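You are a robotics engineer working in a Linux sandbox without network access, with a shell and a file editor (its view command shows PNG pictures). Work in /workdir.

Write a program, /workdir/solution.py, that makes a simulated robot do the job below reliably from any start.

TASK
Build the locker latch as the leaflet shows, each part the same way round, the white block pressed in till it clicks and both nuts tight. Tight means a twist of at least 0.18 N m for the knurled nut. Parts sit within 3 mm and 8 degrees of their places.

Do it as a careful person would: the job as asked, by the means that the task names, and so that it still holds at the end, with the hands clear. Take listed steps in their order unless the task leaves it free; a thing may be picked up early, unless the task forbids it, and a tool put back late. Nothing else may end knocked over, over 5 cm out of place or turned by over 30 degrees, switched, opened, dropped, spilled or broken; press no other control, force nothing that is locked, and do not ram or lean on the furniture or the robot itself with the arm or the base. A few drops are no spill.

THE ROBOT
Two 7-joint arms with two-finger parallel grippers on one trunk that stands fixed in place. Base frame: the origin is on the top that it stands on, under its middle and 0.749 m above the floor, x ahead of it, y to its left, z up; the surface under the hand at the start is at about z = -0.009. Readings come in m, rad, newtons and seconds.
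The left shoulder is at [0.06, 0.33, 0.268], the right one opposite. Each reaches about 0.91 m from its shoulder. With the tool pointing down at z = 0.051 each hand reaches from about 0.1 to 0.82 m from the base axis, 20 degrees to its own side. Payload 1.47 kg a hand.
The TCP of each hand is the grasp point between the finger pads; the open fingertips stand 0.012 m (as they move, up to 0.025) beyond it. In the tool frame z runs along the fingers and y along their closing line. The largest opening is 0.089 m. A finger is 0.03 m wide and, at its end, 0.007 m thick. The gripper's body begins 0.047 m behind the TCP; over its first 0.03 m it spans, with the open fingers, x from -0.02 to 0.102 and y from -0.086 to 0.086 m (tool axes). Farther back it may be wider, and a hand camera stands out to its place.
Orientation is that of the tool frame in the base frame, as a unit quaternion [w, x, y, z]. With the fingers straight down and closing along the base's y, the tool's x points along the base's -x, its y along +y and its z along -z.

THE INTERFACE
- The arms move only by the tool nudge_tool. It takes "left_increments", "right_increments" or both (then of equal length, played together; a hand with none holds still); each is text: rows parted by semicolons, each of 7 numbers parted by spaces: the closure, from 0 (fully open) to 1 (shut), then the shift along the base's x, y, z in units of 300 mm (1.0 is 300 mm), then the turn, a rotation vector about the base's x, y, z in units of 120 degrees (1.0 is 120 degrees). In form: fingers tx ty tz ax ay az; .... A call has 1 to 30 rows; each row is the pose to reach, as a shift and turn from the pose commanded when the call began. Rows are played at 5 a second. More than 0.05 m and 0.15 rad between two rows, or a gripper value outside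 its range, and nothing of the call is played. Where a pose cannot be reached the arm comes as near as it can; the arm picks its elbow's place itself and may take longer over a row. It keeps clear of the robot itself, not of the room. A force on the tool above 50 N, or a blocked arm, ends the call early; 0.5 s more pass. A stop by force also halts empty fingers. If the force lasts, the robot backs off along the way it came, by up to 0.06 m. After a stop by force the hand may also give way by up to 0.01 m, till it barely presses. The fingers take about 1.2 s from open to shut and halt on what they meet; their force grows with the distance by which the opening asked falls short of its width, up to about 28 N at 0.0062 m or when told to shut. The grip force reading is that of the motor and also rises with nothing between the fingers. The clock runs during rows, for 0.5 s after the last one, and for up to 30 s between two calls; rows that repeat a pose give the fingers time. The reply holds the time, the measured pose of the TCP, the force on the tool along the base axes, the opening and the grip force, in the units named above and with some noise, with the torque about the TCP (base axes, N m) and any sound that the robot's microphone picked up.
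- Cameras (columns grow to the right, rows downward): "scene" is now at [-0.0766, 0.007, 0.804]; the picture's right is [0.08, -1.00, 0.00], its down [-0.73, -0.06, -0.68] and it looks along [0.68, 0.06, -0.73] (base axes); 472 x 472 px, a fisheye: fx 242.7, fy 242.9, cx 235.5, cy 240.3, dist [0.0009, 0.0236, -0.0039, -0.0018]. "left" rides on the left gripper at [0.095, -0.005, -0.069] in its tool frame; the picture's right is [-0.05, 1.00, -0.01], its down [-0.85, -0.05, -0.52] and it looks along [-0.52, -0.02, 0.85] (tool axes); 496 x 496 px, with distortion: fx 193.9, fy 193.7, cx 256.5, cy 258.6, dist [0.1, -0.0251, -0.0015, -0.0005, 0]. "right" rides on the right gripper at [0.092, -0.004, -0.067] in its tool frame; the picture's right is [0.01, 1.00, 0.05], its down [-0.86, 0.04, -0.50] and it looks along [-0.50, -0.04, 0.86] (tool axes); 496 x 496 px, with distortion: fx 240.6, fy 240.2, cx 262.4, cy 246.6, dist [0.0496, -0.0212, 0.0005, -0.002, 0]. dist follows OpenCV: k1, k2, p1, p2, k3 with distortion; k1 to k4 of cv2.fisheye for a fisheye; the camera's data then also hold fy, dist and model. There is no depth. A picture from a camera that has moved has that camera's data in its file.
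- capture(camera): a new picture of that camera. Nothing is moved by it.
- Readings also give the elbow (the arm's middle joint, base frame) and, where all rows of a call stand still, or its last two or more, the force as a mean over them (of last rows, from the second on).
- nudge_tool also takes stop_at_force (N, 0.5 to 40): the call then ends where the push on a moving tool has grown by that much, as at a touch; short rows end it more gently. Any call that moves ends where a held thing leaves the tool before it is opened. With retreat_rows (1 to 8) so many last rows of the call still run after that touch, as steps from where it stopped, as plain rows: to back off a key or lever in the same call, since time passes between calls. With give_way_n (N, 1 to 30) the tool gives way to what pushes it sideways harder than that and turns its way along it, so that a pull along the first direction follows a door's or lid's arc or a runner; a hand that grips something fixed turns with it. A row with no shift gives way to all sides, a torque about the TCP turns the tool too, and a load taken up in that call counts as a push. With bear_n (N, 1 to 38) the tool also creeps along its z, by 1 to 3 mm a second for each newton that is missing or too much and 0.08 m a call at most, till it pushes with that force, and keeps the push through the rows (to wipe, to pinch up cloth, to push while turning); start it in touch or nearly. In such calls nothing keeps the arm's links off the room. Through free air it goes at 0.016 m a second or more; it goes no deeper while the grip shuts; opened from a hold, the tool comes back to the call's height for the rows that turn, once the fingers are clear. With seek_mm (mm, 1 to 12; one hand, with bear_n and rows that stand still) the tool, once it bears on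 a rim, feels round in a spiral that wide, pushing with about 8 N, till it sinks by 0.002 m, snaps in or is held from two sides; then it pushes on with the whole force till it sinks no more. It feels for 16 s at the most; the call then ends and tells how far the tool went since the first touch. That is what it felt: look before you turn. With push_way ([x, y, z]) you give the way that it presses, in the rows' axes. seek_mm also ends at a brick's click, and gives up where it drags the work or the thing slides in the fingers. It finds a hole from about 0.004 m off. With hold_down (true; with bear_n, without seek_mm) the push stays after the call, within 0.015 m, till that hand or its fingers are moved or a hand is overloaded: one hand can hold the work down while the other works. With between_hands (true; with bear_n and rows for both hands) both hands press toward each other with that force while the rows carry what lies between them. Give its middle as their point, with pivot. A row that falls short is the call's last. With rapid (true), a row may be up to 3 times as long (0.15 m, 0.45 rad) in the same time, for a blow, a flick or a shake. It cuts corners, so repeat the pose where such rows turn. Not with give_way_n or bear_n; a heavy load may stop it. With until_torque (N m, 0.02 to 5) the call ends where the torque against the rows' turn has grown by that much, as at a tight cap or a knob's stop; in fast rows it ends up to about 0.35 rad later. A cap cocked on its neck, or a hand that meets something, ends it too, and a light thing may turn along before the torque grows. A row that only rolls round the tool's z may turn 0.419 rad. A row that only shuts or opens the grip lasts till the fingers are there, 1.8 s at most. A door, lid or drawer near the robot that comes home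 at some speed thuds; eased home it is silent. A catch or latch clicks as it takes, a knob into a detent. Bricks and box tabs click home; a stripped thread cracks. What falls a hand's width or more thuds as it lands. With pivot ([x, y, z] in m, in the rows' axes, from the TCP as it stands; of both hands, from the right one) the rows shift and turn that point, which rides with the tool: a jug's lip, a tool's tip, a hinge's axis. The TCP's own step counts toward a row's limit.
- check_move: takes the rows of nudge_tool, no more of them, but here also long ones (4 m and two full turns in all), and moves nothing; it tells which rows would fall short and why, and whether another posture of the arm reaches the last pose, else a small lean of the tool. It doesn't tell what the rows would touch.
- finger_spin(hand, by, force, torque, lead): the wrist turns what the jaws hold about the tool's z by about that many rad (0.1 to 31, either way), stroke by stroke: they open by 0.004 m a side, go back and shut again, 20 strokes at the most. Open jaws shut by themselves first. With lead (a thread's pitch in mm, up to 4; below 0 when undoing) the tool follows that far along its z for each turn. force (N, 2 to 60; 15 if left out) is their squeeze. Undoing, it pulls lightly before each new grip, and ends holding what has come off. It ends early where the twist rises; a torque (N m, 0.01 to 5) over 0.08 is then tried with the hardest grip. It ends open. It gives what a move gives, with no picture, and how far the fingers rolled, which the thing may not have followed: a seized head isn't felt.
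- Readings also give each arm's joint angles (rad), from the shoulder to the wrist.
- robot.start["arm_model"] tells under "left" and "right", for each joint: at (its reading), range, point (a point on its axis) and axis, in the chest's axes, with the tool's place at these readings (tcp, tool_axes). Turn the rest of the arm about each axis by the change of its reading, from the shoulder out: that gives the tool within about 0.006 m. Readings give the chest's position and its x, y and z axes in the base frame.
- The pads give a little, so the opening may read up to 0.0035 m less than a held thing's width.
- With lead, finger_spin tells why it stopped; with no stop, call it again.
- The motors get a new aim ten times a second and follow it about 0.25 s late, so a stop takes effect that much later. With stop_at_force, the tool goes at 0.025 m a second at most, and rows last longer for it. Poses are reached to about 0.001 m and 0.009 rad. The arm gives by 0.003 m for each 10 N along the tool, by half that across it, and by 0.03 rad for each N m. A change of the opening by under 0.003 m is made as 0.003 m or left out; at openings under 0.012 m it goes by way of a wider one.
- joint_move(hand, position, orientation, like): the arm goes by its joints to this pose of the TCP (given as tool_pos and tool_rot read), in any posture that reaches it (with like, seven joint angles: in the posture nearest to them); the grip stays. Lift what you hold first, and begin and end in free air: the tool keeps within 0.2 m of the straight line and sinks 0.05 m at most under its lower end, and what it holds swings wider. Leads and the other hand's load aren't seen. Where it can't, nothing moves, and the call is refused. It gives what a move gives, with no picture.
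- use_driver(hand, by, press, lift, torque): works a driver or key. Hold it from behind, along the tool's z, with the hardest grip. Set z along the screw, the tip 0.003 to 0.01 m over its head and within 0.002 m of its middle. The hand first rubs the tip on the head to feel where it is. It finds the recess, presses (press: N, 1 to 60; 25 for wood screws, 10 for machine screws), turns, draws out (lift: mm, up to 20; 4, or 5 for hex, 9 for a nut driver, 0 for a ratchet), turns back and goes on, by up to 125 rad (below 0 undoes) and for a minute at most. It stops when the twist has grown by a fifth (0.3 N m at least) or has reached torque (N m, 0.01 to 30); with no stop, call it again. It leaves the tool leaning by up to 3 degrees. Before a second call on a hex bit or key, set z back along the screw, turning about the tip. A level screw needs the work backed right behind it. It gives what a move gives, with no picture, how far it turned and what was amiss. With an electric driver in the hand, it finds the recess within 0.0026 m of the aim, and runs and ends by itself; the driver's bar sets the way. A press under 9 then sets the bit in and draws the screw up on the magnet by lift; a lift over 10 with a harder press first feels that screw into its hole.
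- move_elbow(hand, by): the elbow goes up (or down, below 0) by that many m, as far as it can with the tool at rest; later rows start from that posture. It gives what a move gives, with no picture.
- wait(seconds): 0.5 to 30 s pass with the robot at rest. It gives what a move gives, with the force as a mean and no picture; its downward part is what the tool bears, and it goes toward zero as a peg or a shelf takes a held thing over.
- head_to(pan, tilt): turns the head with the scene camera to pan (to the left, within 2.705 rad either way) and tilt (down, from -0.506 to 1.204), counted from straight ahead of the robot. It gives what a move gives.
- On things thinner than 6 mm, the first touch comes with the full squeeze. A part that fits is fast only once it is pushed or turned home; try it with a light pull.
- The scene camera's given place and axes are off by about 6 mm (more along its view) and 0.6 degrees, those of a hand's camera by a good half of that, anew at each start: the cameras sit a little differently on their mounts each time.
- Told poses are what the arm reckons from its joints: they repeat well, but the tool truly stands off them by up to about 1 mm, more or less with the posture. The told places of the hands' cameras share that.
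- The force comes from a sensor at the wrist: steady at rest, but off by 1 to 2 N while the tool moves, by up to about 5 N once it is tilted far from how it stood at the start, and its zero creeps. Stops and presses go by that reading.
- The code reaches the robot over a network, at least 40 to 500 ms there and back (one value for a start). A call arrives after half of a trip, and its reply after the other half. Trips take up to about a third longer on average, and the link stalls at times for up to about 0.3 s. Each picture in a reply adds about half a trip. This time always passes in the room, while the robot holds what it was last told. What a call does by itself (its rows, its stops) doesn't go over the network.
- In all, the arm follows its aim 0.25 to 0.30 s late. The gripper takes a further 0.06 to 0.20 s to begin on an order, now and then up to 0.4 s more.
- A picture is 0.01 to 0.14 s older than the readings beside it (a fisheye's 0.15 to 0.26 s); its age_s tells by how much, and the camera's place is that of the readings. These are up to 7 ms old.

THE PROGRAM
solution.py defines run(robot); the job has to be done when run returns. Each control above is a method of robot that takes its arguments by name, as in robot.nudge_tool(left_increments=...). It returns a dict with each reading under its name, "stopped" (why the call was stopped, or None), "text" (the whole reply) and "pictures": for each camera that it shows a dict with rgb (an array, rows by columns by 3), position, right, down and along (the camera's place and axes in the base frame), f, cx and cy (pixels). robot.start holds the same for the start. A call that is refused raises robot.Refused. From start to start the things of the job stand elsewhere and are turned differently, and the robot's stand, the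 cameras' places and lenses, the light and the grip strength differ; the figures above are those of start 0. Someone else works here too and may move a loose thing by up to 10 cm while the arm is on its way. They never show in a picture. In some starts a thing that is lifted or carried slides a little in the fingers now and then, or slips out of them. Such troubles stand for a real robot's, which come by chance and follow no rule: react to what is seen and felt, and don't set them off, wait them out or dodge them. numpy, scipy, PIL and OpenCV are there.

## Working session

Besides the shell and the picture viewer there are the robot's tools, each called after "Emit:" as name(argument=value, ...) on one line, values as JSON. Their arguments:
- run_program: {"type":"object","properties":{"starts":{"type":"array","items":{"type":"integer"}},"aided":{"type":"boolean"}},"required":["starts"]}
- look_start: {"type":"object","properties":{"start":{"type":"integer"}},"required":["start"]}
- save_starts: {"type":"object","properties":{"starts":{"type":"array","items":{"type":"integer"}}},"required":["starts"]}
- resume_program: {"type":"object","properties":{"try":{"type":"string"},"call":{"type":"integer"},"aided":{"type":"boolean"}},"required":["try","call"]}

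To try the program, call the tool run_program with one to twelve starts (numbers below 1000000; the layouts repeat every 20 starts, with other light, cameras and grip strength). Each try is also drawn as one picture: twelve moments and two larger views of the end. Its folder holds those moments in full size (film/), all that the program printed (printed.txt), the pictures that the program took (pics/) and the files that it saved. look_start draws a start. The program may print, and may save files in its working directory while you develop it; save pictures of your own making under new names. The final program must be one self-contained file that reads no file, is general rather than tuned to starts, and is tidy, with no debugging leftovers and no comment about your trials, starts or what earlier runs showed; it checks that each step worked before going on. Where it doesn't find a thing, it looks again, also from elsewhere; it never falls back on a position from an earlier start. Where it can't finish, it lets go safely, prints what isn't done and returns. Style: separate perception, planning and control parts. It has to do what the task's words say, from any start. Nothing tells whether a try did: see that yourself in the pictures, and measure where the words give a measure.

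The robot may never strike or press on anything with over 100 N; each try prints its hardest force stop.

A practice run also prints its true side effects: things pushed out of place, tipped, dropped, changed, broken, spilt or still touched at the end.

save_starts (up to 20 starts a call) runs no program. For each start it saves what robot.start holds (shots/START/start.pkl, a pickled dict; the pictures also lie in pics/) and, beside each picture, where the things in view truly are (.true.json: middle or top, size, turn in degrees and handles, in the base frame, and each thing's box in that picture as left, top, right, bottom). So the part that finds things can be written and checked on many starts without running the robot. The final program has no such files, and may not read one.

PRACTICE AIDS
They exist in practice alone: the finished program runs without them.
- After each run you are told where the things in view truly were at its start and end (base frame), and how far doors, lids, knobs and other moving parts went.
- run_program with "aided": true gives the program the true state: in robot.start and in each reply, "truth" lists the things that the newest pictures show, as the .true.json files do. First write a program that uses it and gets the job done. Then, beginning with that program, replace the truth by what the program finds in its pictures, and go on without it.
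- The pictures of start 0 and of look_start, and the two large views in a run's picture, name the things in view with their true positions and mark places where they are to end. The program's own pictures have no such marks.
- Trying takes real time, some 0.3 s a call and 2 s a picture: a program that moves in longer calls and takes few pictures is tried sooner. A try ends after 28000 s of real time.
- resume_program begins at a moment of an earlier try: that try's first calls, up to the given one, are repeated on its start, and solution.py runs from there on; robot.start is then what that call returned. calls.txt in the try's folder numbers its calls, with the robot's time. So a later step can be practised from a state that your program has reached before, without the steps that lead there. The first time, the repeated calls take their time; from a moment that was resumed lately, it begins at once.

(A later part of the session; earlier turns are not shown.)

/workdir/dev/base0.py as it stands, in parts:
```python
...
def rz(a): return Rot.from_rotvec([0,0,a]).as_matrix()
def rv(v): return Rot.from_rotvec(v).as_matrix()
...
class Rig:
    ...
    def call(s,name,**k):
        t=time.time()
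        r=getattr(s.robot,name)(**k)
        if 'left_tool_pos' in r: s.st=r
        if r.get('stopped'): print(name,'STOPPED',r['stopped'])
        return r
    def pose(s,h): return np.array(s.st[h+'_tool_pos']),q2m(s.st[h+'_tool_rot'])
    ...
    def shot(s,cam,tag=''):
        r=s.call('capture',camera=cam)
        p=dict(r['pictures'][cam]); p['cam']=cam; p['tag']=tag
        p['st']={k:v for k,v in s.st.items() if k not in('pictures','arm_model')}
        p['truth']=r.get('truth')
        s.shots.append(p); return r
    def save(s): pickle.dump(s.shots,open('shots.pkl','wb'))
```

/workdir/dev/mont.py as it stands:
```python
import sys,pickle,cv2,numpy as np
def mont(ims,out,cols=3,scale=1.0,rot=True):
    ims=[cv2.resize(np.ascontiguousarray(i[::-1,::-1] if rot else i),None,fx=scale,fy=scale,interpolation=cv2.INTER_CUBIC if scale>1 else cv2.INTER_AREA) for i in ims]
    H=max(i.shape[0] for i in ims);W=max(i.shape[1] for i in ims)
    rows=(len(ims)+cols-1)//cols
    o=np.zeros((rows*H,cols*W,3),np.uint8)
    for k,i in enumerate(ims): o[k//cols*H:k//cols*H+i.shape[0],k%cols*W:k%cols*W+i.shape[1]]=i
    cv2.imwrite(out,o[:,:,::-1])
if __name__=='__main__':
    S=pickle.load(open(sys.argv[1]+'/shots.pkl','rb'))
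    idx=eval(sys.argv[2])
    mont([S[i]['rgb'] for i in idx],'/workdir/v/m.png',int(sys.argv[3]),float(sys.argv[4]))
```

View /workdir/v/m.png

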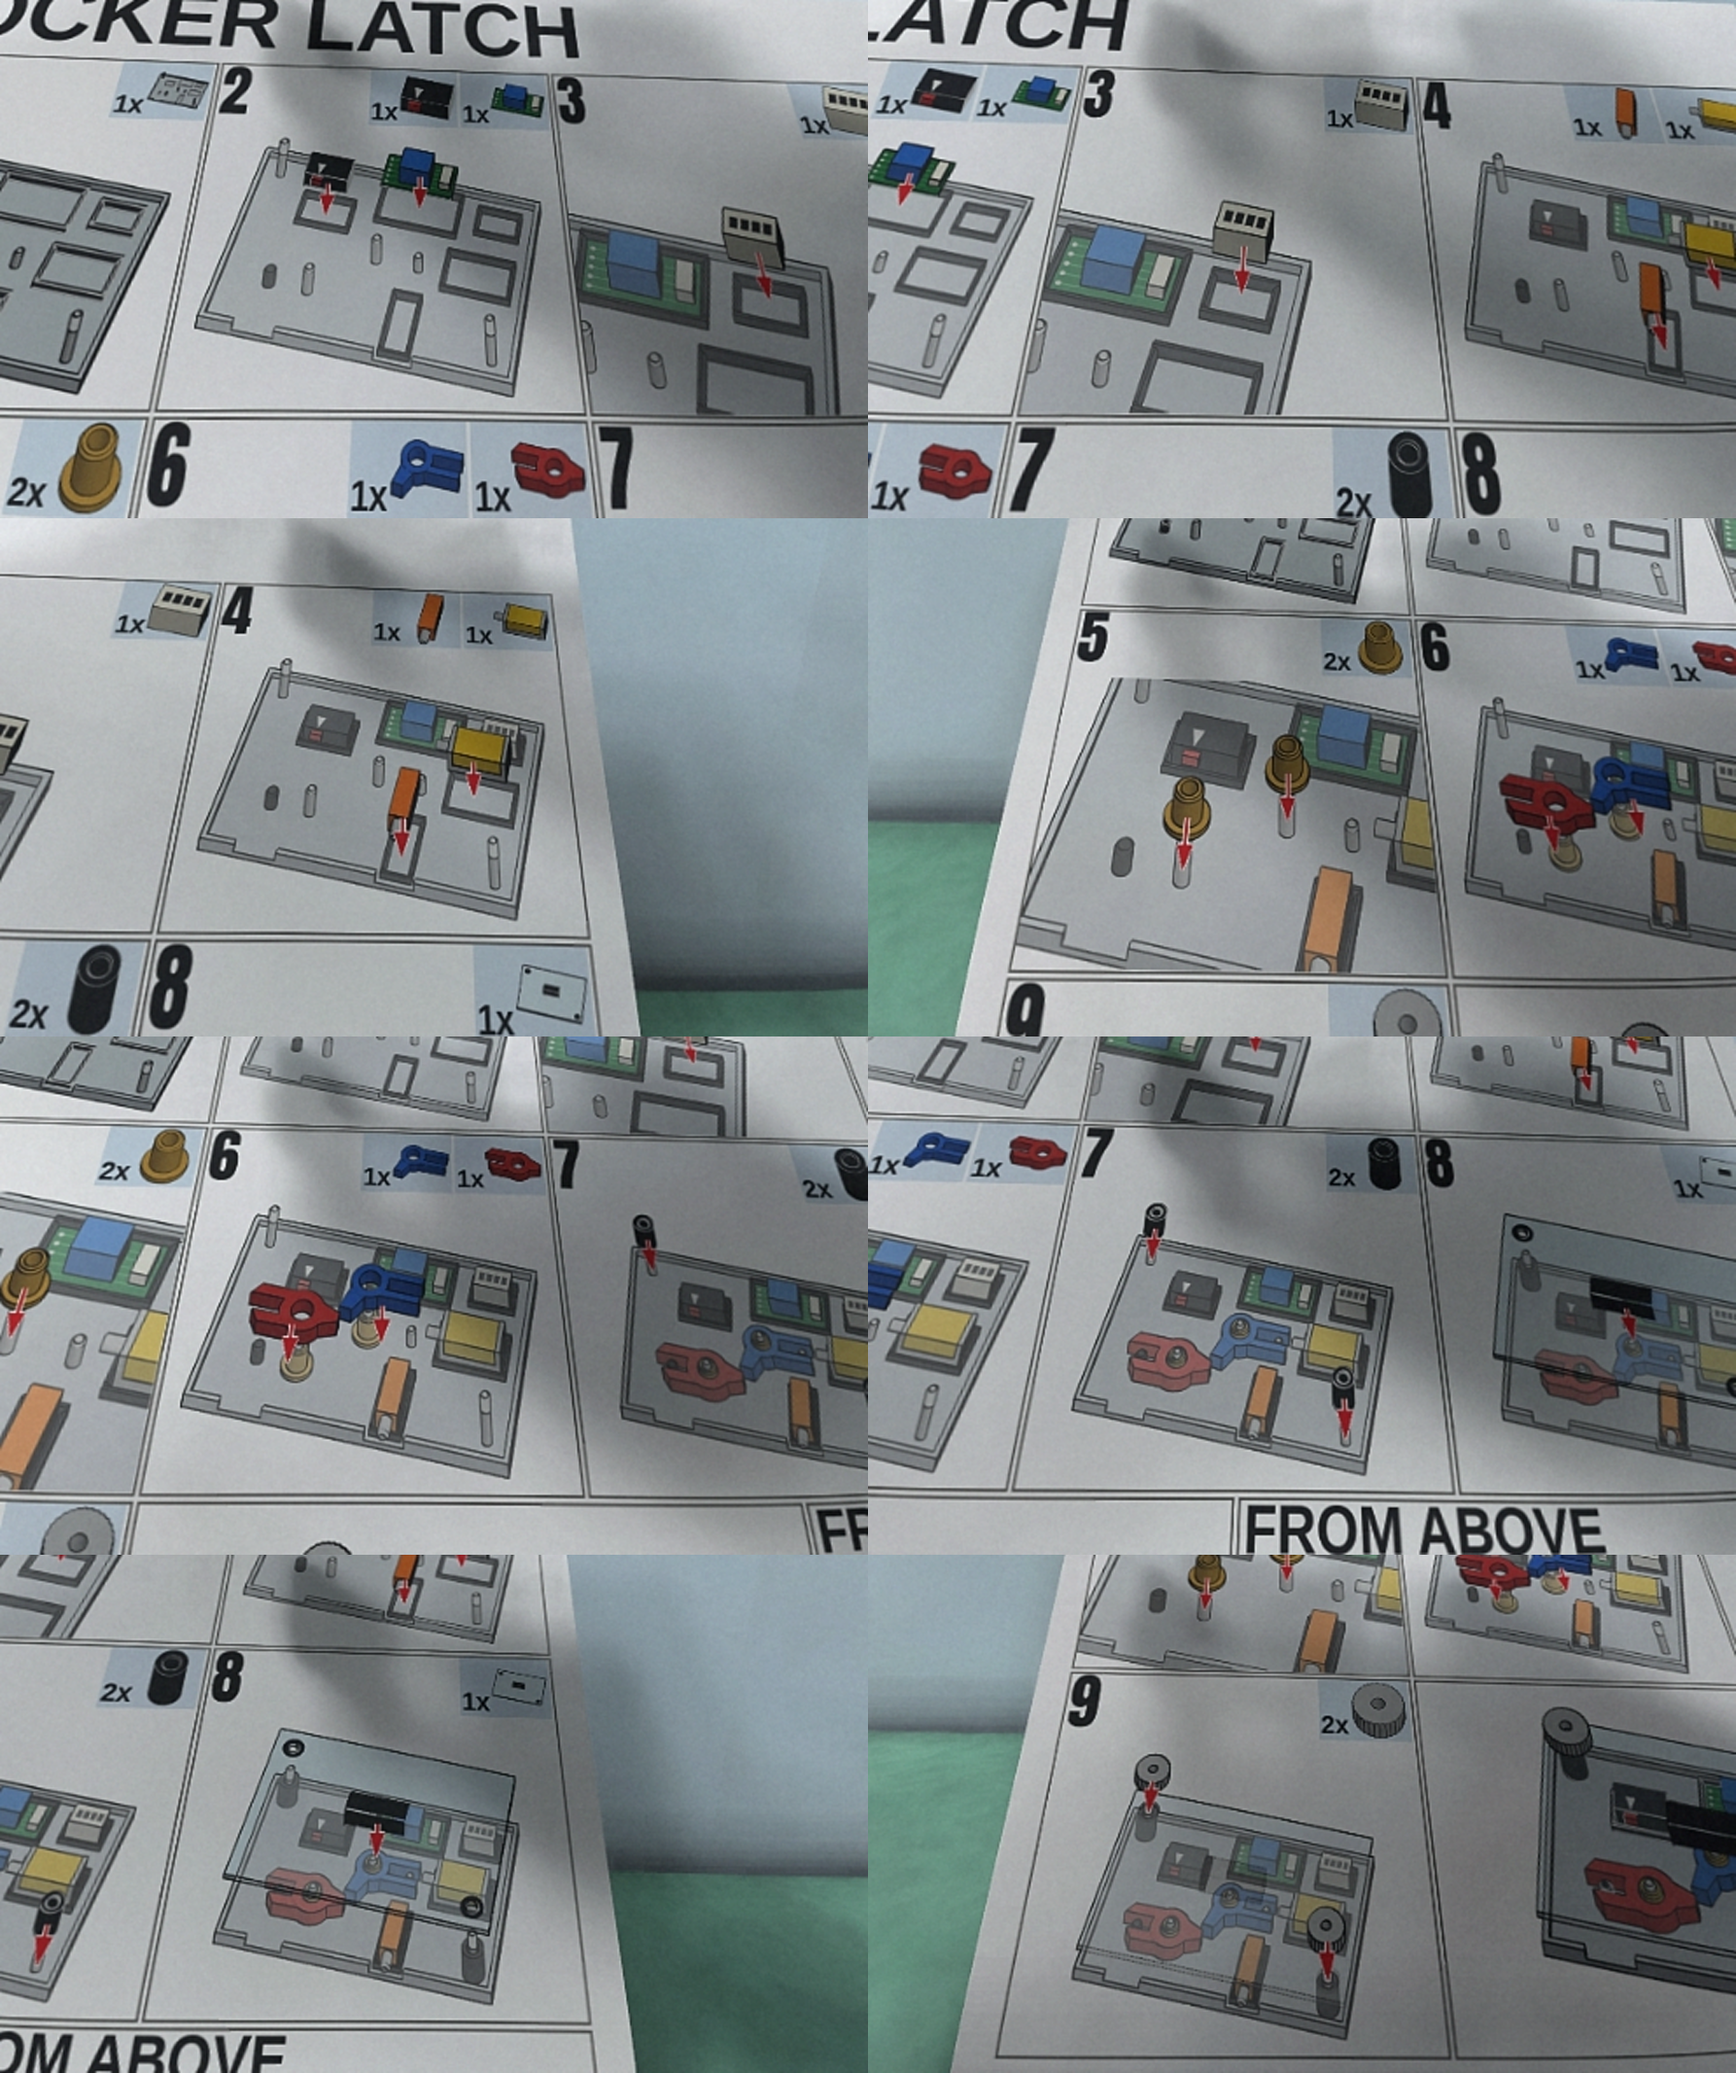

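View /workdir/v/m2.png

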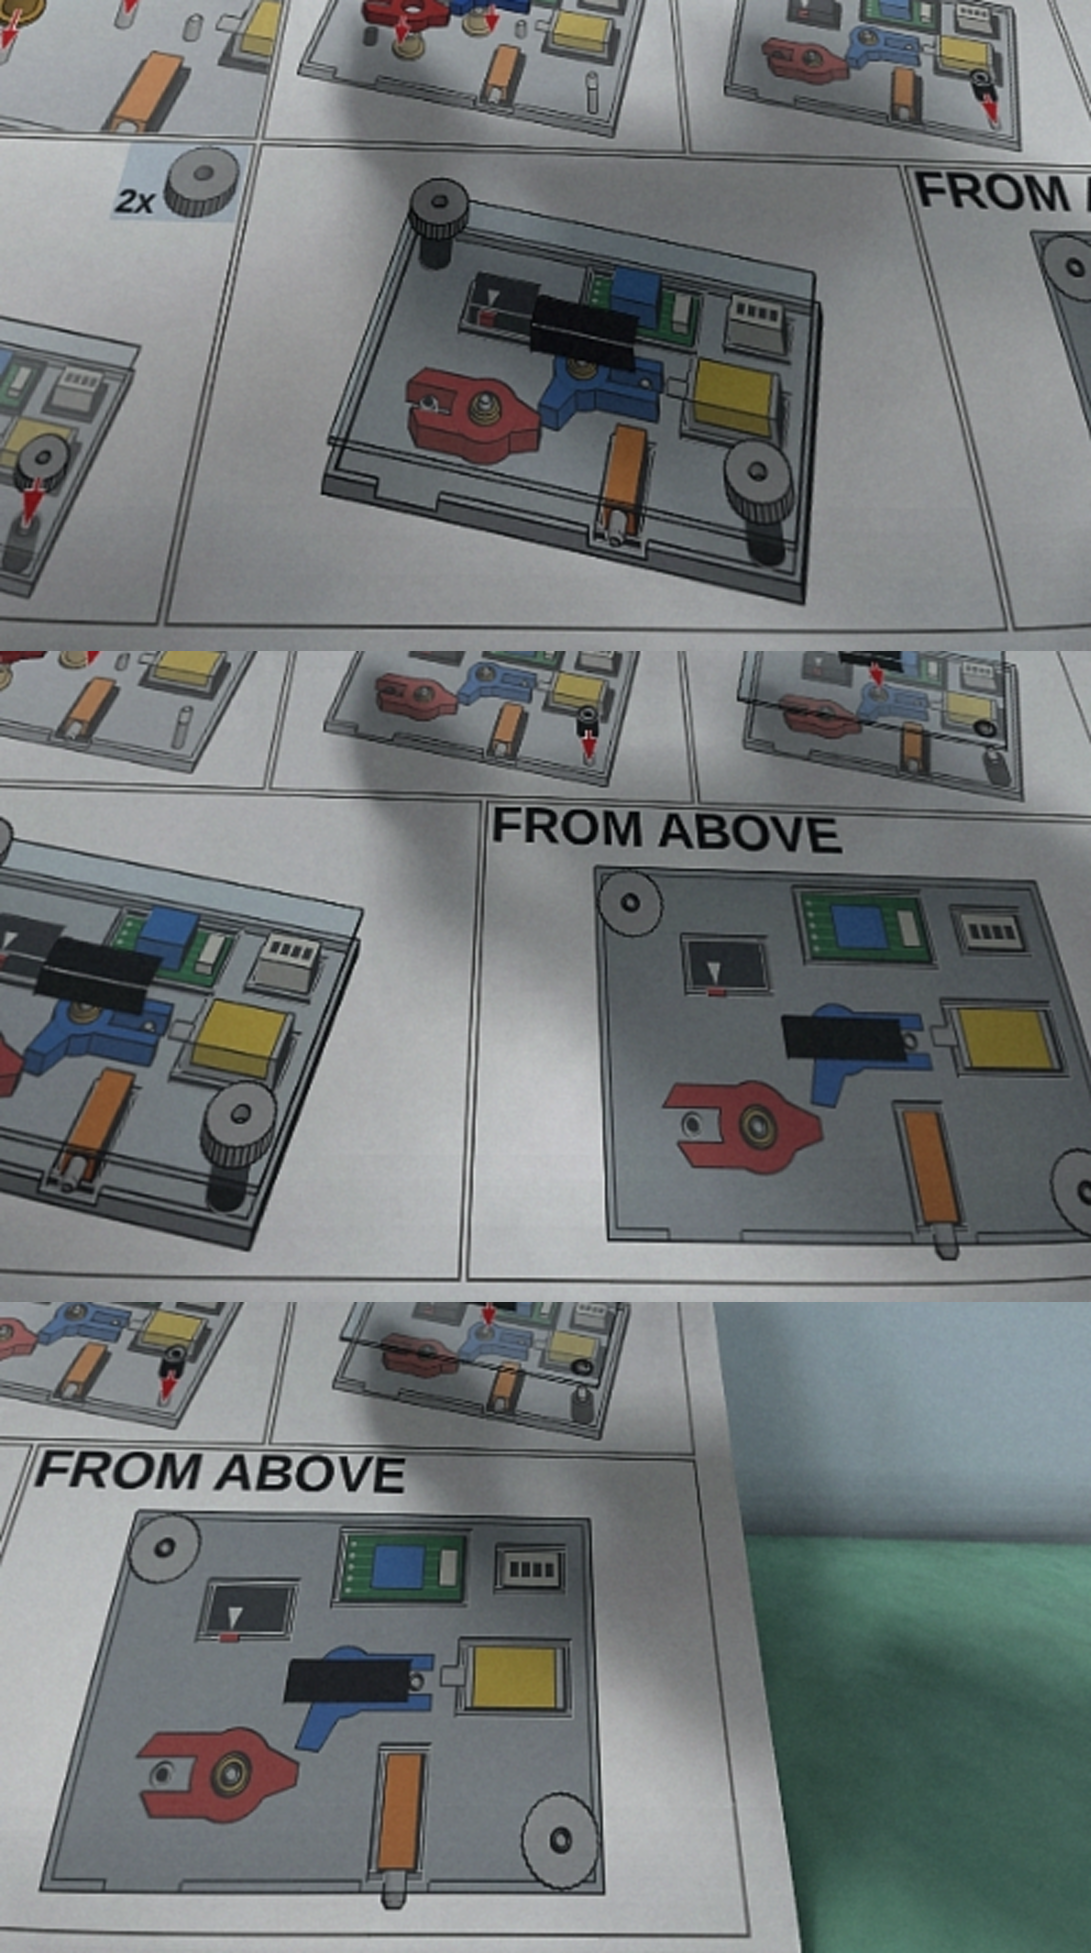

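View /workdir/runs/003_start0/film.png

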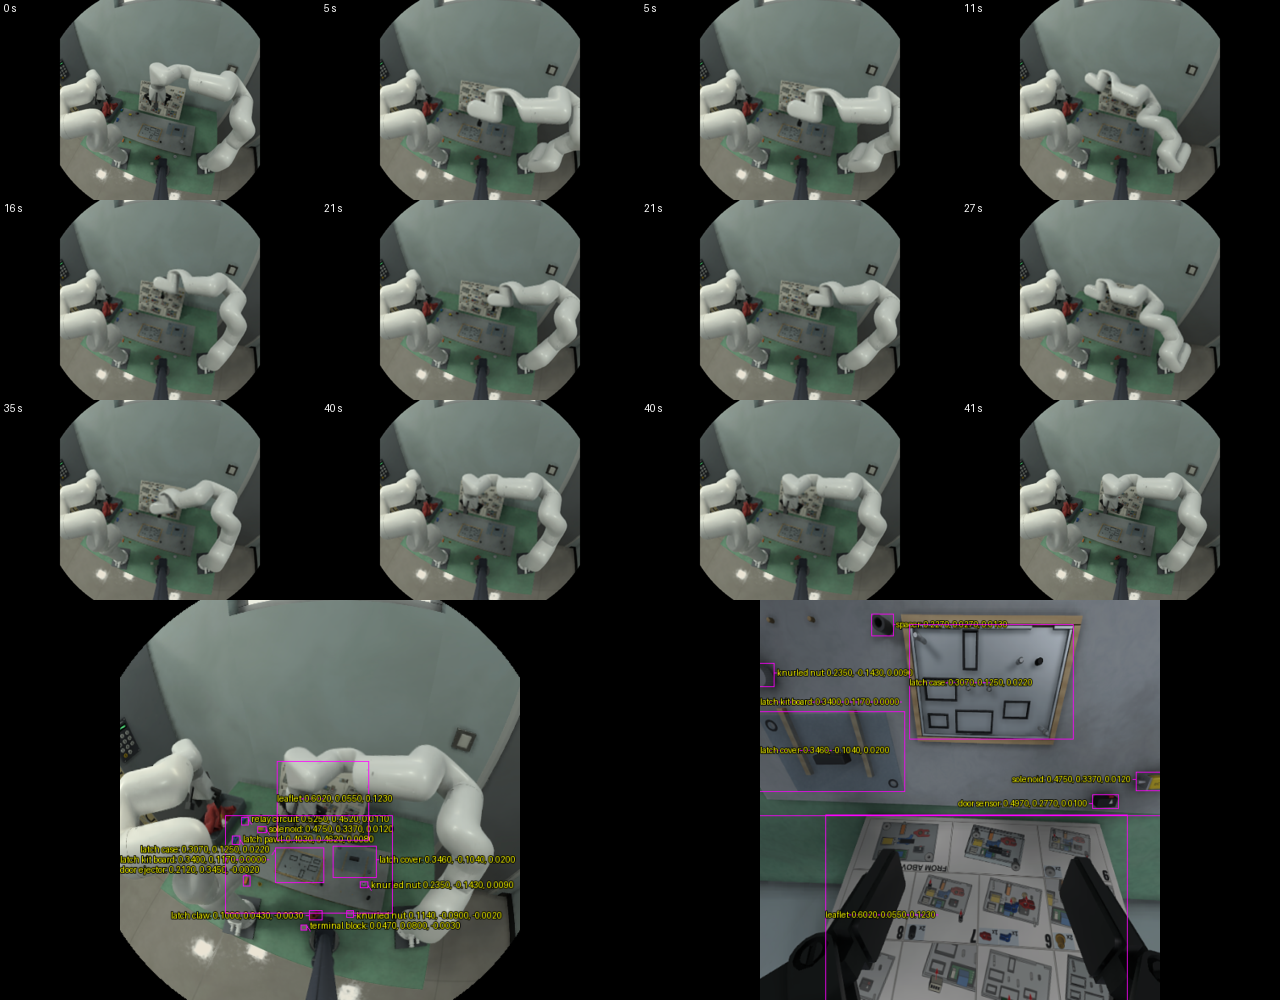

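```bash
cd /workdir/dev; python3 -c "import torch" ; python3 -c "import numba"; python3 -c "import matplotlib"; which gcc cc g++; cat > base1.py <<'E'
SH={'left':np.array([0.06,0.33]),'right':np.array([0.06,-0.33])}
def wrap(a): return (a+np.pi)%(2*np.pi)-np.pi
def tool(heading,tilt=0.):
    """heading: direction from TCP to camera; tilt>0: camera goes up"""
    return rz(heading)@rv([0,-tilt,0])@np.diag([1.,-1.,-1.])
def head_tilt(R):
    h=np.arctan2(R[0,1],-R[1,1]); return h,np.arcsin(np.clip(R[2,0],-1,1))
def azi(h,p): d=np.array(p)[:2]-SH[h]; return np.arctan2(d[1],d[0])
LOG=open('log.txt','w')
def log(*a): print(*a,file=LOG); LOG.flush()
def path_rows(g,h,p,heading,tilt,step=0.045,astep=0.14):
    p0,R0=g.pose(h); h0,t0=head_tilt(R0); p=np.array(p,float)
    q7=g.st[h+'_joint angles'][6]*(1 if h=='left' else -1)
    rel0=q7+wrap(h0-azi(h,p0)-q7)
    rel1=wrap(heading-azi(h,p))
    dh=rel1-rel0+wrap(azi(h,p)-azi(h,p0))
    n=int(max(1,np.ceil(np.linalg.norm(p-p0)/step),np.ceil(np.hypot(dh,tilt-t0)/astep)))
    return [(p0+(p-p0)*f,tool(h0+dh*f,t0+(tilt-t0)*f)) for f in np.arange(1,n+1)/n]
def txt(g,h,poses):
    p0,R0=g.pose(h)
    return ';'.join(' '.join('%.6f'%v for v in [g.grip[h],*((p-p0)/0.3),*(Rot.from_matrix(R@R0.T).as_rotvec()/np.radians(120))]) for p,R in poses)
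def go(g,h,p,heading,tilt=0.,**k):
    P=path_rows(g,h,p,heading,tilt)
    for i in range(0,len(P),20):
        r=g.call('nudge_tool',**{h+'_increments':txt(g,h,P[i:i+20])},**k)
        if r.get('stopped'): break
    p1,R1=g.pose(h)
    e=np.linalg.norm(p1-p); ea=Rot.from_matrix(P[-1][1]@R1.T).magnitude()
    log('go',h,np.round(p,3),round(np.degrees(heading)),round(np.degrees(tilt)),'err %.4f %.4f'%(e,ea),g.st[h+'_joint angles'],r.get('stopped'))
    return e<0.004 and ea<0.03
def view(g,h,c,heading,elev,dist,tilt=0.,tag=''):
    """camera at dist from c, elev rad off the vertical, toward heading"""
    R=tool(heading,tilt)
    cam=np.array(c)+dist*np.array([np.sin(elev)*np.cos(heading),np.sin(elev)*np.sin(heading),np.cos(elev)])
    go(g,h,cam-R@[0.092,0,-0.067],heading,tilt)
    g.call('wait',seconds=0.5)
    return g.shot(h,tag)
E
cat > ex2.py <<'E'
def run(robot):
    g=Rig(robot); D=np.radians
    T={t['name']:t for t in robot.start['truth']}
    go(g,'left',[0.33,0.40,0.25],0.)
    go(g,'right',[0.33,-0.3,0.25],0.)
    def orbit(h,n,c,near=0.11):
        c=np.array(c); a=azi(h,c)
        p,_=g.pose(h)
        go(g,h,[c[0],c[1],0.13],a+D(-135))
        for i,d in enumerate((-135,-45,45,135)):
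            view(g,h,c,a+D(d),D(40),near+0.055,0.,n)
            view(g,h,c,a+D(d),0.,near-0.01,D(-20),n)
        p,R=g.pose(h); go(g,h,[p[0],p[1],0.13],head_tilt(R)[0])
    orbit('right','latch case',T['latch case']['centre'],0.15)
    cc=np.array(T['latch case']['centre'])
    for dx,dy in ((-.03,-.05),(-.03,0),(-.03,.05),(.03,.05),(.03,0),(.03,-.05)):
        view(g,'right',cc+[dx,dy,0],D(170),0.,0.085,D(-25),'latch case')
    for n in ('terminal block','knurled nut','spacer'): orbit('right',n,T[n]['centre'])
    orbit('right','latch cover',T['latch cover']['centre'],0.15)
    c=np.array(T['solenoid']['centre'])
    for d in (170,100,30,-40,-110):
        view(g,'right',c,D(d),D(40) if d!=30 and d!=-40 else D(20),0.165,0.,'solenoid')
        if d!=170: view(g,'right',c,D(d),0,0.1,D(-20),'solenoid')
    go(g,'right',[0.33,-0.4,0.25],0.)
    for n in ('brass bush','latch claw','door sensor','relay circuit'): orbit('left',n,T[n]['centre'])
    g.save()
E
cat base0.py base1.py ex2.py > ../solution.py; grep -A4 -E '^--- ' /tmp/a.txt | grep -E '^---|right|left' | awk '/^---/{printf "\n%s ",$2} /right|left/{printf "%s %s ",$1,$5}'
```

```text
0 right 240.6 left 193.9 
1 right 219.0 left 225.7 
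2 right 212.0 left 181.7 
3 right 220.8 left 226.0 
4 right 237.3 left 185.2 
5 right 230.8 left 208.3 
6 right 207.6 left 215.3 
7 right 223.9 left 215.5 
8 right 213.0 left 228.6 
9 right 243.3 left 235.0 
10 right 225.7 left 219.1 
11 right 247.7 left 221.5 
12 right 228.5 left 217.4 
13 right 229.2 left 191.1 
14 right 220.8 left 199.2 
15 right 249.3 left 216.1 
16 right 236.3 left 246.5 
17 right 203.8 left 224.1 
18 right 205.9 left 235.4 
19 right 214.4 left 213.3 Traceback (most recent call last):
  File "<string>", line 1, in <module>
    import torch
ModuleNotFoundError: No module named 'torch'
Traceback (most recent call last):
  File "<string>", line 1, in <module>
    import numba
ModuleNotFoundError: No module named 'numba'
Traceback (most recent call last):
  File "<string>", line 1, in <module>
    import matplotlib
ModuleNotFoundError: No module named 'matplotlib'
which: no gcc in (/usr/local/sbin:/usr/local/bin:/usr/sbin:/usr/bin:/sbin:/bin)
which: no cc in (/usr/local/sbin:/usr/local/bin:/usr/sbin:/usr/bin:/sbin:/bin)
which: no g++ in (/usr/local/sbin:/usr/local/bin:/usr/sbin:/usr/bin:/sbin:/bin)
```

Emit:
run_program(starts=[4], aided=true)

```text
start 4: the program ran to its end; ended at 400 s after 292 calls; force stops 0; side effects: none; picture: runs/004_start4/film.png
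truly, at the start (base frame, m): brass bush middle [0.212, 0.22, 0.012], turned -149.0 degrees; brass bush middle [0.263, 0.122, 0.012], turned 89.0 degrees; latch claw middle [0.42, 0.093, 0.009], turned -120.0 degrees; latch pawl middle [0.414, 0.318, 0.009], turned 90.0 degrees; solenoid middle [0.455, -0.112, 0.013], turned 136.0 degrees; door sensor middle [0.441, 0.172, 0.011], turned -103.0 degrees; door ejector middle [0.153, 0.162, 0.0], turned 5.0 degrees; relay circuit middle [0.399, 0.233, 0.012], turned -158.0 degrees; spacer middle [0.495, -0.006, 0.014], turned -110.0 degrees; spacer middle [0.295, -0.37, 0.014], turned -160.0 degrees; latch cover middle [0.443, -0.243, 0.022], turned 86.0 degrees; terminal block middle [0.338, -0.203, 0.01], turned -76.0 degrees; knurled nut middle [0.212, -0.245, -0.001], turned -155.0 degrees; knurled nut middle [0.336, -0.326, 0.011], turned 83.0 degrees; leaflet middle [0.629, -0.008, 0.124], turned -86.0 degrees; latch case middle [0.33, -0.025, 0.023], turned -84.0 degrees
truly, at the end (base frame, m): latch claw middle [0.42, 0.093, 0.009], turned -120.0 degrees; latch pawl middle [0.414, 0.318, 0.009], turned 90.0 degrees; solenoid middle [0.455, -0.112, 0.013], turned 136.0 degrees; door sensor middle [0.441, 0.172, 0.011], turned -103.0 degrees; door ejector middle [0.153, 0.162, 0.0], turned 5.0 degrees; relay circuit middle [0.399, 0.233, 0.012], turned -158.0 degrees; spacer middle [0.495, -0.006, 0.014], turned -110.0 degrees; spacer middle [0.295, -0.37, 0.014], turned -160.0 degrees; latch cover middle [0.443, -0.243, 0.022], turned 86.0 degrees; terminal block middle [0.338, -0.203, 0.01], turned -76.0 degrees; knurled nut middle [0.212, -0.245, -0.001], turned -155.0 degrees; knurled nut middle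 [0.336, -0.326, 0.011], turned 83.0 degrees; latch kit board middle [0.363, -0.021, 0.001], turned -84.0 degrees; leaflet middle [0.637, -0.006, 0.124], turned -88.0 degrees; latch case middle [0.33, -0.025, 0.023], turned -84.0 degrees; returns basket middle [0.375, 0.483, 0.024], turned -84.0 degrees
```

```bash
cd /workdir; awk '{ if ($0 !~ /err 0.000[0-9] 0.00[0-9]/) print NR, $0}' runs/004_start4/log.txt | cut -c1-170 | head -20; sed -n '3,8p' runs/004_start4/log.txt; python3 dev/mont.py runs/004_start4 "[0,1,2,3,4,6,8,10,12]" 3 1.2
```

```text
4 go right [ 0.332 -0.065  0.113] -87 0 err 0.0013 0.0103 [0.185, -0.147, 0.59, 2.539, 0.129, 0.719, 2.183] None
5 go right [0.323 0.084 0.132] -87 -20 err 0.0011 0.0100 [0.293, 0.087, 0.667, 2.354, 0.349, 0.476, 2.166] None
7 go right [ 0.221 -0.032  0.132] 3 -20 err 0.0012 0.0095 [0.239, -0.15, 0.675, 2.45, 0.389, 1.089, 0.606] None
12 go right [ 0.439 -0.018  0.13 ] -176 0 err 0.0011 0.0030 [0.337, 0.202, 0.365, 2.105, -0.096, 0.848, -2.449] None
16 go right [0.47  0.006 0.086] 170 -25 err 0.0012 0.0059 [0.435, 0.311, 0.333, 2.176, -0.895, 0.574, -1.482] None
22 go right [ 0.351 -0.208  0.069] -20 0 err 0.0012 0.0041 [0.178, -0.204, 0.239, 2.78, 0.084, 0.562, 0.696] None
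23 go right [ 0.236 -0.165  0.079] -20 -20 err 0.0016 0.0038 [0.356, -0.354, 0.204, 2.848, 0.438, 0.913, 0.579] None
30 go right [ 0.326 -0.336  0.07 ] -134 0 err 0.0006 0.0106 [-0.267, -0.407, 0.288, 2.939, 0.206, 0.611, 2.166] None
43 go right [ 0.232 -0.281  0.083] -55 -20 err 0.0010 0.0021 [0.068, -0.686, -0.122, 3.063, 0.241, 0.986, 0.778] None
61 go right [ 0.474 -0.22   0.082] 100 -20 err 0.0011 0.0044 [0.672, 0.171, -0.276, 2.314, -0.421, 0.792, -1.028] None
67 go right [ 0.492 -0.009  0.082] -110 -20 err 0.0012 0.0125 [0.782, 0.316, -0.168, 2.19, 0.614, 0.426, 2.019] None
73 go left [0.264 0.231 0.081] -91 -20 err 0.0010 0.0070 [1.007, -0.442, -0.365, 2.889, -0.517, 0.962, -0.529] None
74 go left [0.277 0.122 0.071] -1 0 err 0.0004 0.0109 [0.899, -0.264, -0.15, 2.831, -0.058, 0.574, 0.794] None
83 go left [0.398 0.2   0.078] -78 -20 err 0.0012 0.0042 [0.96, 0.075, -0.461, 2.426, -0.295, 0.897, -0.656] None
84 go left [0.434 0.096 0.068] 12 0 err 0.0011 0.0068 [1.1, 0.204, -0.532, 2.337, 0.175, 0.639, 0.642] None
87 go left [ 0.442 -0.014  0.078] 102 -20 err 0.0010 0.0024 [1.051, 0.279, -0.342, 2.264, 0.763, 0.435, 1.836] None
106 go left [0.392 0.245 0.071] 119 0 err 0.0010 0.0072 [0.515, -0.124, -0.278, 2.693, -0.052, 0.565, 2.363] None
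107 go left [0.452 0.137 0.081] 119 -20 err 0.0005 0.0109 [0.661, 0.049, -0.213, 2.553, 0.681, 0.326, 1.909] None
go right [ 0.33  -0.025  0.13 ] -87 0 err 0.0009 0.0076 [0.201, -0.073, 0.641, 2.414, 0.068, 0.789, 2.297] None
go right [ 0.332 -0.065  0.113] -87 0 err 0.0013 0.0103 [0.185, -0.147, 0.59, 2.539, 0.129, 0.719, 2.183] None
go right [0.323 0.084 0.132] -87 -20 err 0.0011 0.0100 [0.293, 0.087, 0.667, 2.354, 0.349, 0.476, 2.166] None
go right [ 0.37  -0.023  0.113] 3 0 err 0.0005 0.0058 [0.15, 0.072, 0.632, 2.332, -0.052, 0.752, 0.756] None
go right [ 0.221 -0.032  0.132] 3 -20 err 0.0012 0.0095 [0.239, -0.15, 0.675, 2.45, 0.389, 1.089, 0.606] None
go right [0.328 0.015 0.113] 93 0 err 0.0008 0.0070 [0.23, 0.082, 0.682, 2.321, -0.073, 0.763, -0.672] None
```

View /workdir/v/m.png

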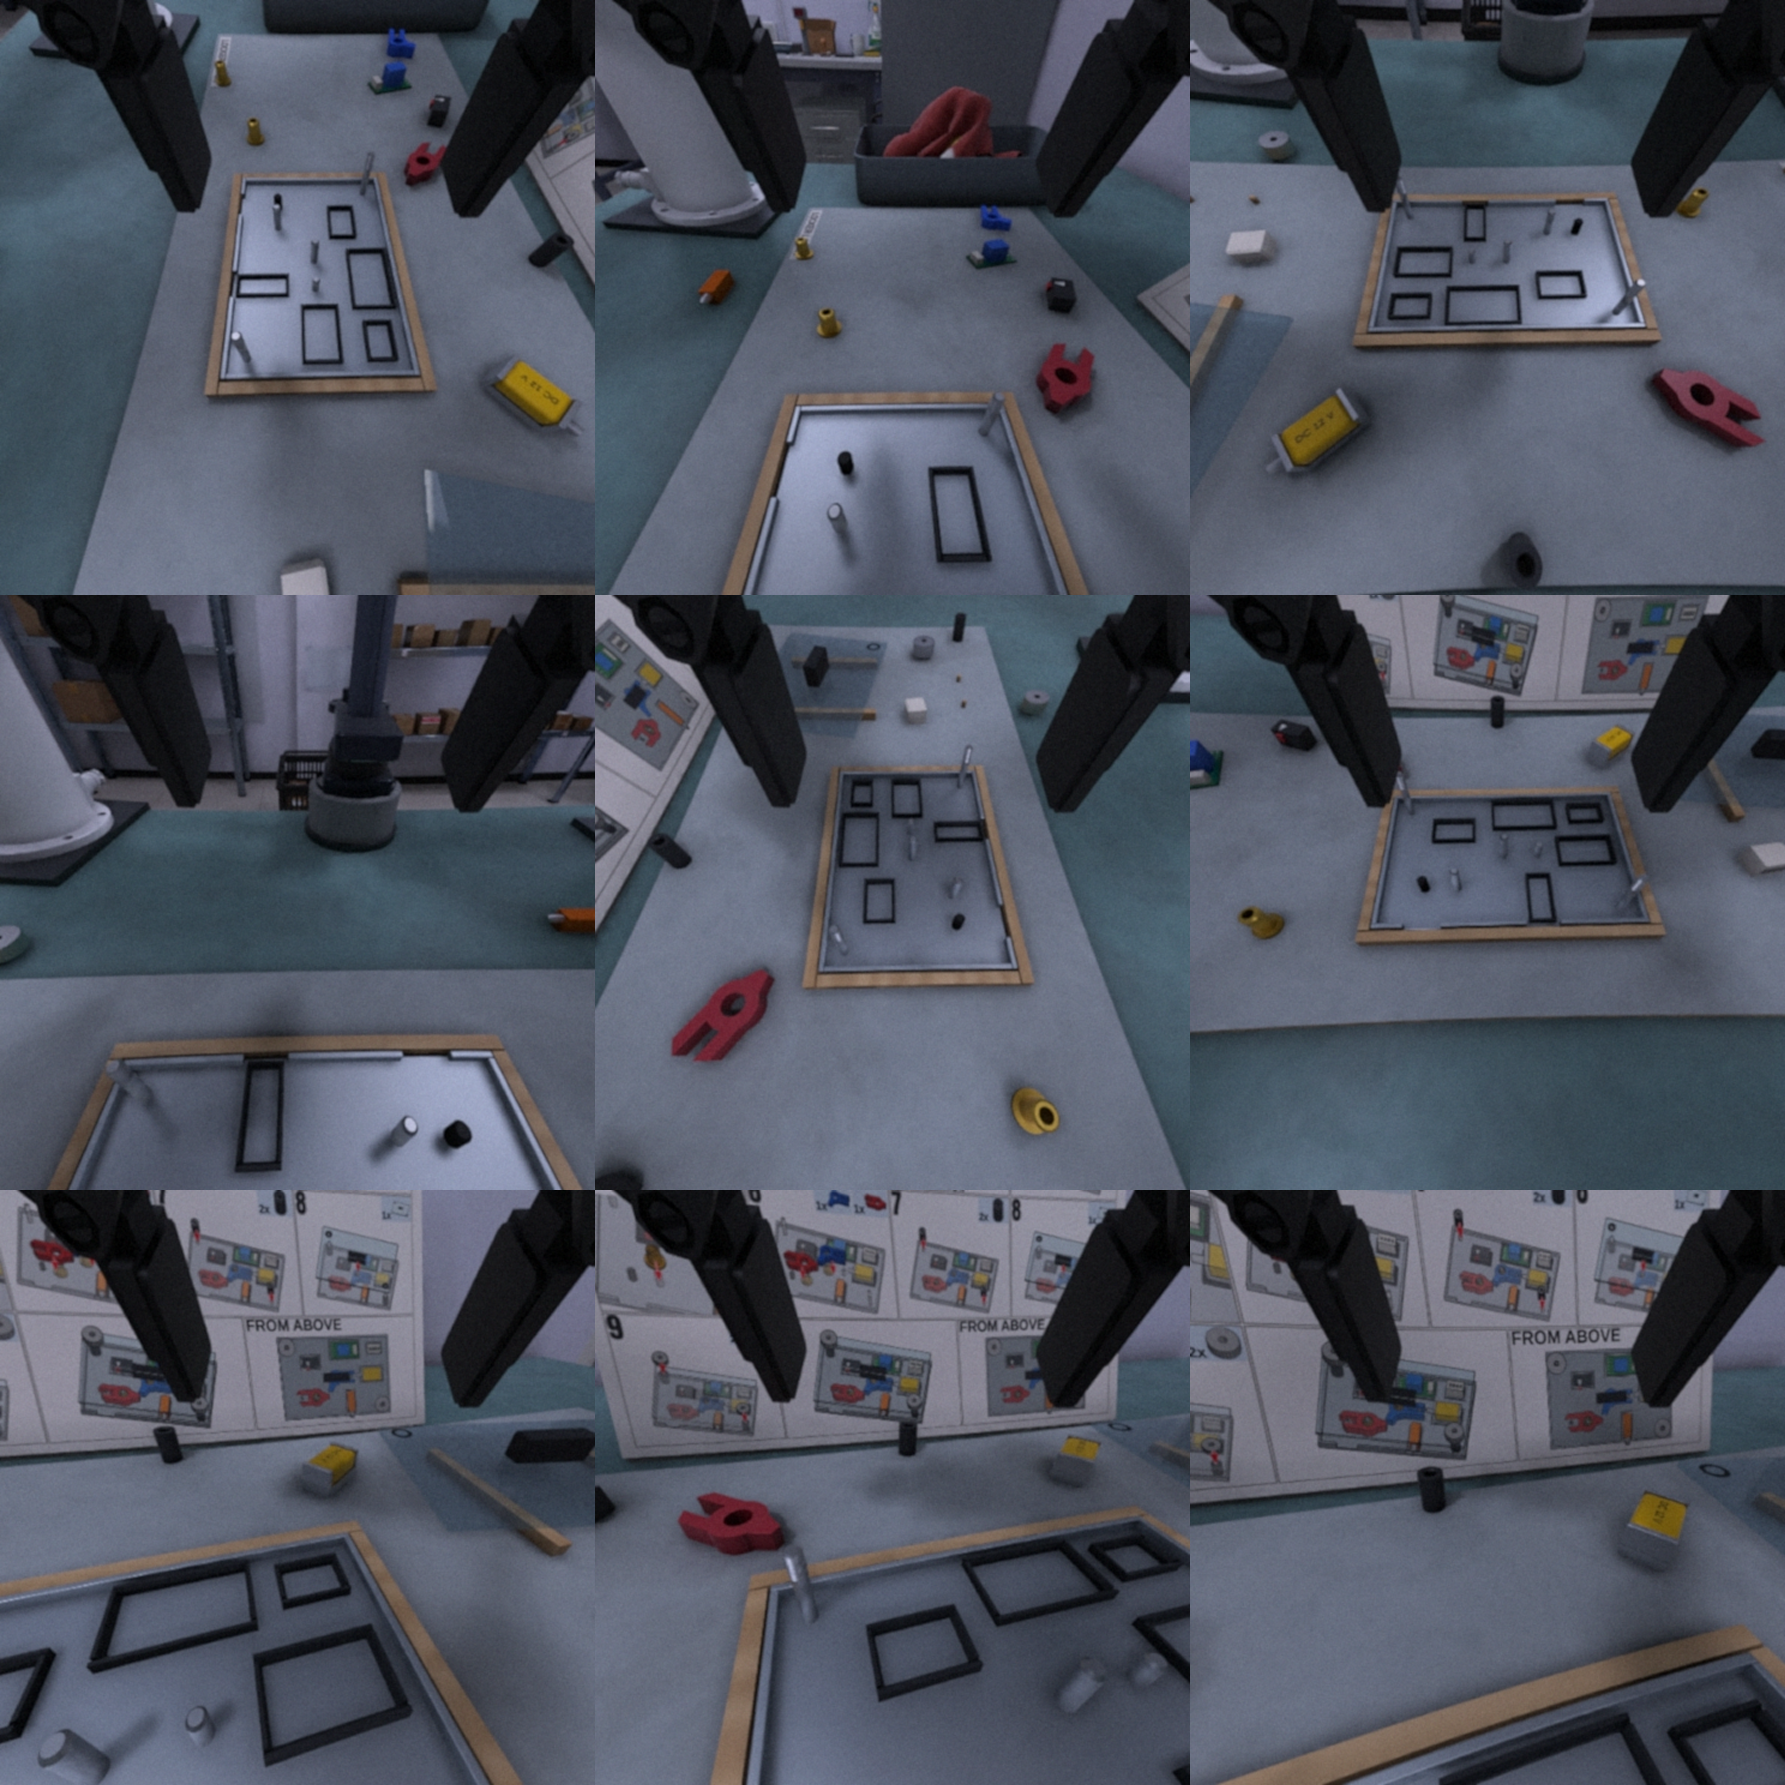

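Emit:
save_starts(starts=[35,55,75,95,115,135,155,175,195,215,24,44,64,84,104,124,144,164,184,204])

```text
shots/35: start.pkl, pics/000_scene.true.json, pics/000_right.true.json, pics/000_left.true.json
shots/55: start.pkl, pics/000_scene.true.json, pics/000_right.true.json, pics/000_left.true.json
shots/75: start.pkl, pics/000_scene.true.json, pics/000_right.true.json, pics/000_left.true.json
shots/95: start.pkl, pics/000_scene.true.json, pics/000_right.true.json, pics/000_left.true.json
shots/115: start.pkl, pics/000_scene.true.json, pics/000_right.true.json, pics/000_left.true.json
shots/135: start.pkl, pics/000_scene.true.json, pics/000_right.true.json, pics/000_left.true.json
shots/155: start.pkl, pics/000_scene.true.json, pics/000_right.true.json, pics/000_left.true.json
shots/175: start.pkl, pics/000_scene.true.json, pics/000_right.true.json, pics/000_left.true.json
shots/195: start.pkl, pics/000_scene.true.json, pics/000_right.true.json, pics/000_left.true.json
shots/215: start.pkl, pics/000_scene.true.json, pics/000_right.true.json, pics/000_left.true.json
shots/24: start.pkl, pics/000_scene.true.json, pics/000_right.true.json, pics/000_left.true.json
shots/44: start.pkl, pics/000_scene.true.json, pics/000_right.true.json, pics/000_left.true.json
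shots/64: start.pkl, pics/000_scene.true.json, pics/000_right.true.json, pics/000_left.true.json
shots/84: start.pkl, pics/000_scene.true.json, pics/000_right.true.json, pics/000_left.true.json
shots/104: start.pkl, pics/000_scene.true.json, pics/000_right.true.json, pics/000_left.true.json
shots/124: start.pkl, pics/000_scene.true.json, pics/000_right.true.json, pics/000_left.true.json
shots/144: start.pkl, pics/000_scene.true.json, pics/000_right.true.json, pics/000_left.true.json
shots/164: start.pkl, pics/000_scene.true.json, pics/000_right.true.json, pics/000_left.true.json
shots/184: start.pkl, pics/000_scene.true.json, pics/000_right.true.json, pics/000_left.true.json
shots/204: start.pkl, pics/000_scene.true.json, pics/000_right.true.json, pics/000_left.true.json
```

```bash
cd /workdir; cat > /tmp/d.py <<'E'
import pickle,os,cv2,numpy as np,json
for s in sorted(map(int,os.listdir('shots'))):
    d=pickle.load(open(f'shots/{s}/start.pkl','rb')); o=[]
    for c in ('left','right'):
        p=d['pictures'][c]; g=p['rgb'].astype(np.float32).mean(2)
        def gm(s):
            b=cv2.GaussianBlur(g,(0,0),s); return np.hypot(*np.gradient(b))
        a,b=gm(0.6),gm(2.0); m=b>np.percentile(b,99.5)
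        hp=g-cv2.medianBlur(g,5)
        o.append('%s f%.0f sh%.2f n%.1f m%.0f'%(c[0],p['f'],np.percentile(a[m]/b[m],85),np.median(np.abs(hp))*1.48,np.median(g)))
    t={x['name']:x for c in ('scene','left','right') for x in json.load(open(f'shots/{s}/pics/000_{c}.true.json'))['things']}
    print(s,*o,t['latch cover']['size'][0],t['latch claw']['centre'] if s%20 in(4,15) else '')
E
python3 /tmp/d.py
```

```text
0 l f194 sh2.05 n1.5 m88 r f241 sh2.67 n1.0 m83 0.172 
1 l f226 sh1.93 n1.5 m90 r f219 sh2.40 n1.5 m74 0.17 
2 l f182 sh2.33 n1.5 m116 r f212 sh2.18 n0.5 m92 0.172 
3 l f226 sh2.23 n1.0 m89 r f221 sh1.98 n1.0 m85 0.174 
4 l f185 sh2.00 n1.5 m107 r f237 sh1.96 n2.0 m104 0.173 [0.42, 0.093, 0.009]
5 l f208 sh2.05 n1.0 m75 r f231 sh2.34 n1.0 m86 0.17 
6 l f215 sh2.24 n1.0 m92 r f208 sh2.26 n2.0 m95 0.168 
7 l f216 sh2.51 n2.5 m82 r f224 sh2.56 n1.5 m90 0.171 
8 l f229 sh2.40 n1.0 m92 r f213 sh2.53 n1.0 m67 0.173 
9 l f235 sh1.95 n1.5 m62 r f243 sh2.27 n1.0 m84 0.167 
10 l f219 sh1.92 n2.5 m90 r f226 sh2.04 n1.0 m95 0.169 
11 l f222 sh1.90 n1.5 m112 r f248 sh2.54 n1.0 m100 0.176 
12 l f217 sh2.55 n1.0 m74 r f228 sh2.23 n2.0 m70 0.172 
13 l f191 sh2.01 n1.0 m92 r f229 sh2.16 n1.5 m84 0.176 
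14 l f199 sh2.45 n1.0 m81 r f221 sh2.01 n1.5 m83 0.168 
15 l f216 sh1.86 n1.0 m83 r f249 sh2.46 n1.0 m88 0.179 [0.405, 0.181, 0.012]
16 l f246 sh2.12 n1.0 m108 r f236 sh2.62 n2.5 m88 0.166 
17 l f224 sh1.80 n1.0 m76 r f204 sh2.56 n1.0 m70 0.171 
18 l f235 sh2.08 n1.5 m95 r f206 sh1.87 n0.5 m76 0.173 
19 l f213 sh1.85 n1.5 m115 r f214 sh2.23 n2.5 m99 0.174 
24 l f246 sh2.73 n1.5 m82 r f224 sh2.39 n2.0 m75 0.173 [0.42, 0.093, 0.009]
35 l f214 sh2.30 n1.0 m89 r f225 sh2.32 n2.0 m101 0.179 [0.405, 0.181, 0.012]
44 l f216 sh2.37 n1.5 m89 r f218 sh2.48 n2.5 m85 0.173 [0.42, 0.093, 0.009]
55 l f202 sh2.02 n2.0 m96 r f225 sh2.76 n2.0 m106 0.179 [0.405, 0.181, 0.012]
64 l f232 sh2.09 n1.0 m85 r f202 sh2.43 n2.0 m78 0.173 [0.42, 0.093, 0.009]
75 l f255 sh1.82 n2.0 m86 r f219 sh2.35 n1.0 m99 0.179 [0.405, 0.181, 0.012]
84 l f200 sh2.29 n1.0 m108 r f212 sh2.56 n1.5 m113 0.173 [0.42, 0.093, 0.009]
95 l f240 sh2.06 n1.5 m83 r f236 sh2.49 n1.0 m87 0.179 [0.405, 0.181, 0.012]
104 l f214 sh2.67 n1.0 m100 r f201 sh2.67 n1.0 m99 0.173 [0.42, 0.093, 0.009]
115 l f235 sh1.91 n1.5 m87 r f217 sh2.27 n1.5 m111 0.179 [0.405, 0.181, 0.012]
124 l f193 sh2.04 n1.0 m95 r f255 sh2.35 n1.5 m80 0.173 [0.42, 0.093, 0.009]
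135 l f213 sh2.20 n0.5 m114 r f227 sh2.34 n1.5 m114 0.179 [0.405, 0.181, 0.012]
144 l f192 sh2.37 n1.0 m113 r f223 sh2.29 n1.5 m96 0.173 [0.42, 0.093, 0.009]
155 l f203 sh2.01 n2.0 m77 r f199 sh2.23 n1.0 m99 0.179 [0.405, 0.181, 0.012]
164 l f242 sh2.59 n1.0 m88 r f196 sh2.17 n2.0 m89 0.173 [0.42, 0.093, 0.009]
175 l f205 sh2.11 n1.5 m88 r f217 sh2.00 n1.5 m100 0.179 [0.405, 0.181, 0.012]
184 l f236 sh2.02 n1.5 m98 r f206 sh2.43 n2.0 m78 0.173 [0.42, 0.093, 0.009]
195 l f232 sh1.72 n1.0 m78 r f203 sh2.44 n1.0 m78 0.179 [0.405, 0.181, 0.012]
204 l f235 sh2.32 n1.0 m80 r f203 sh2.74 n2.0 m82 0.173 [0.42, 0.093, 0.009]
215 l f211 sh2.72 n1.0 m78 r f225 sh2.01 n1.5 m90 0.179 [0.405, 0.181, 0.012]
```

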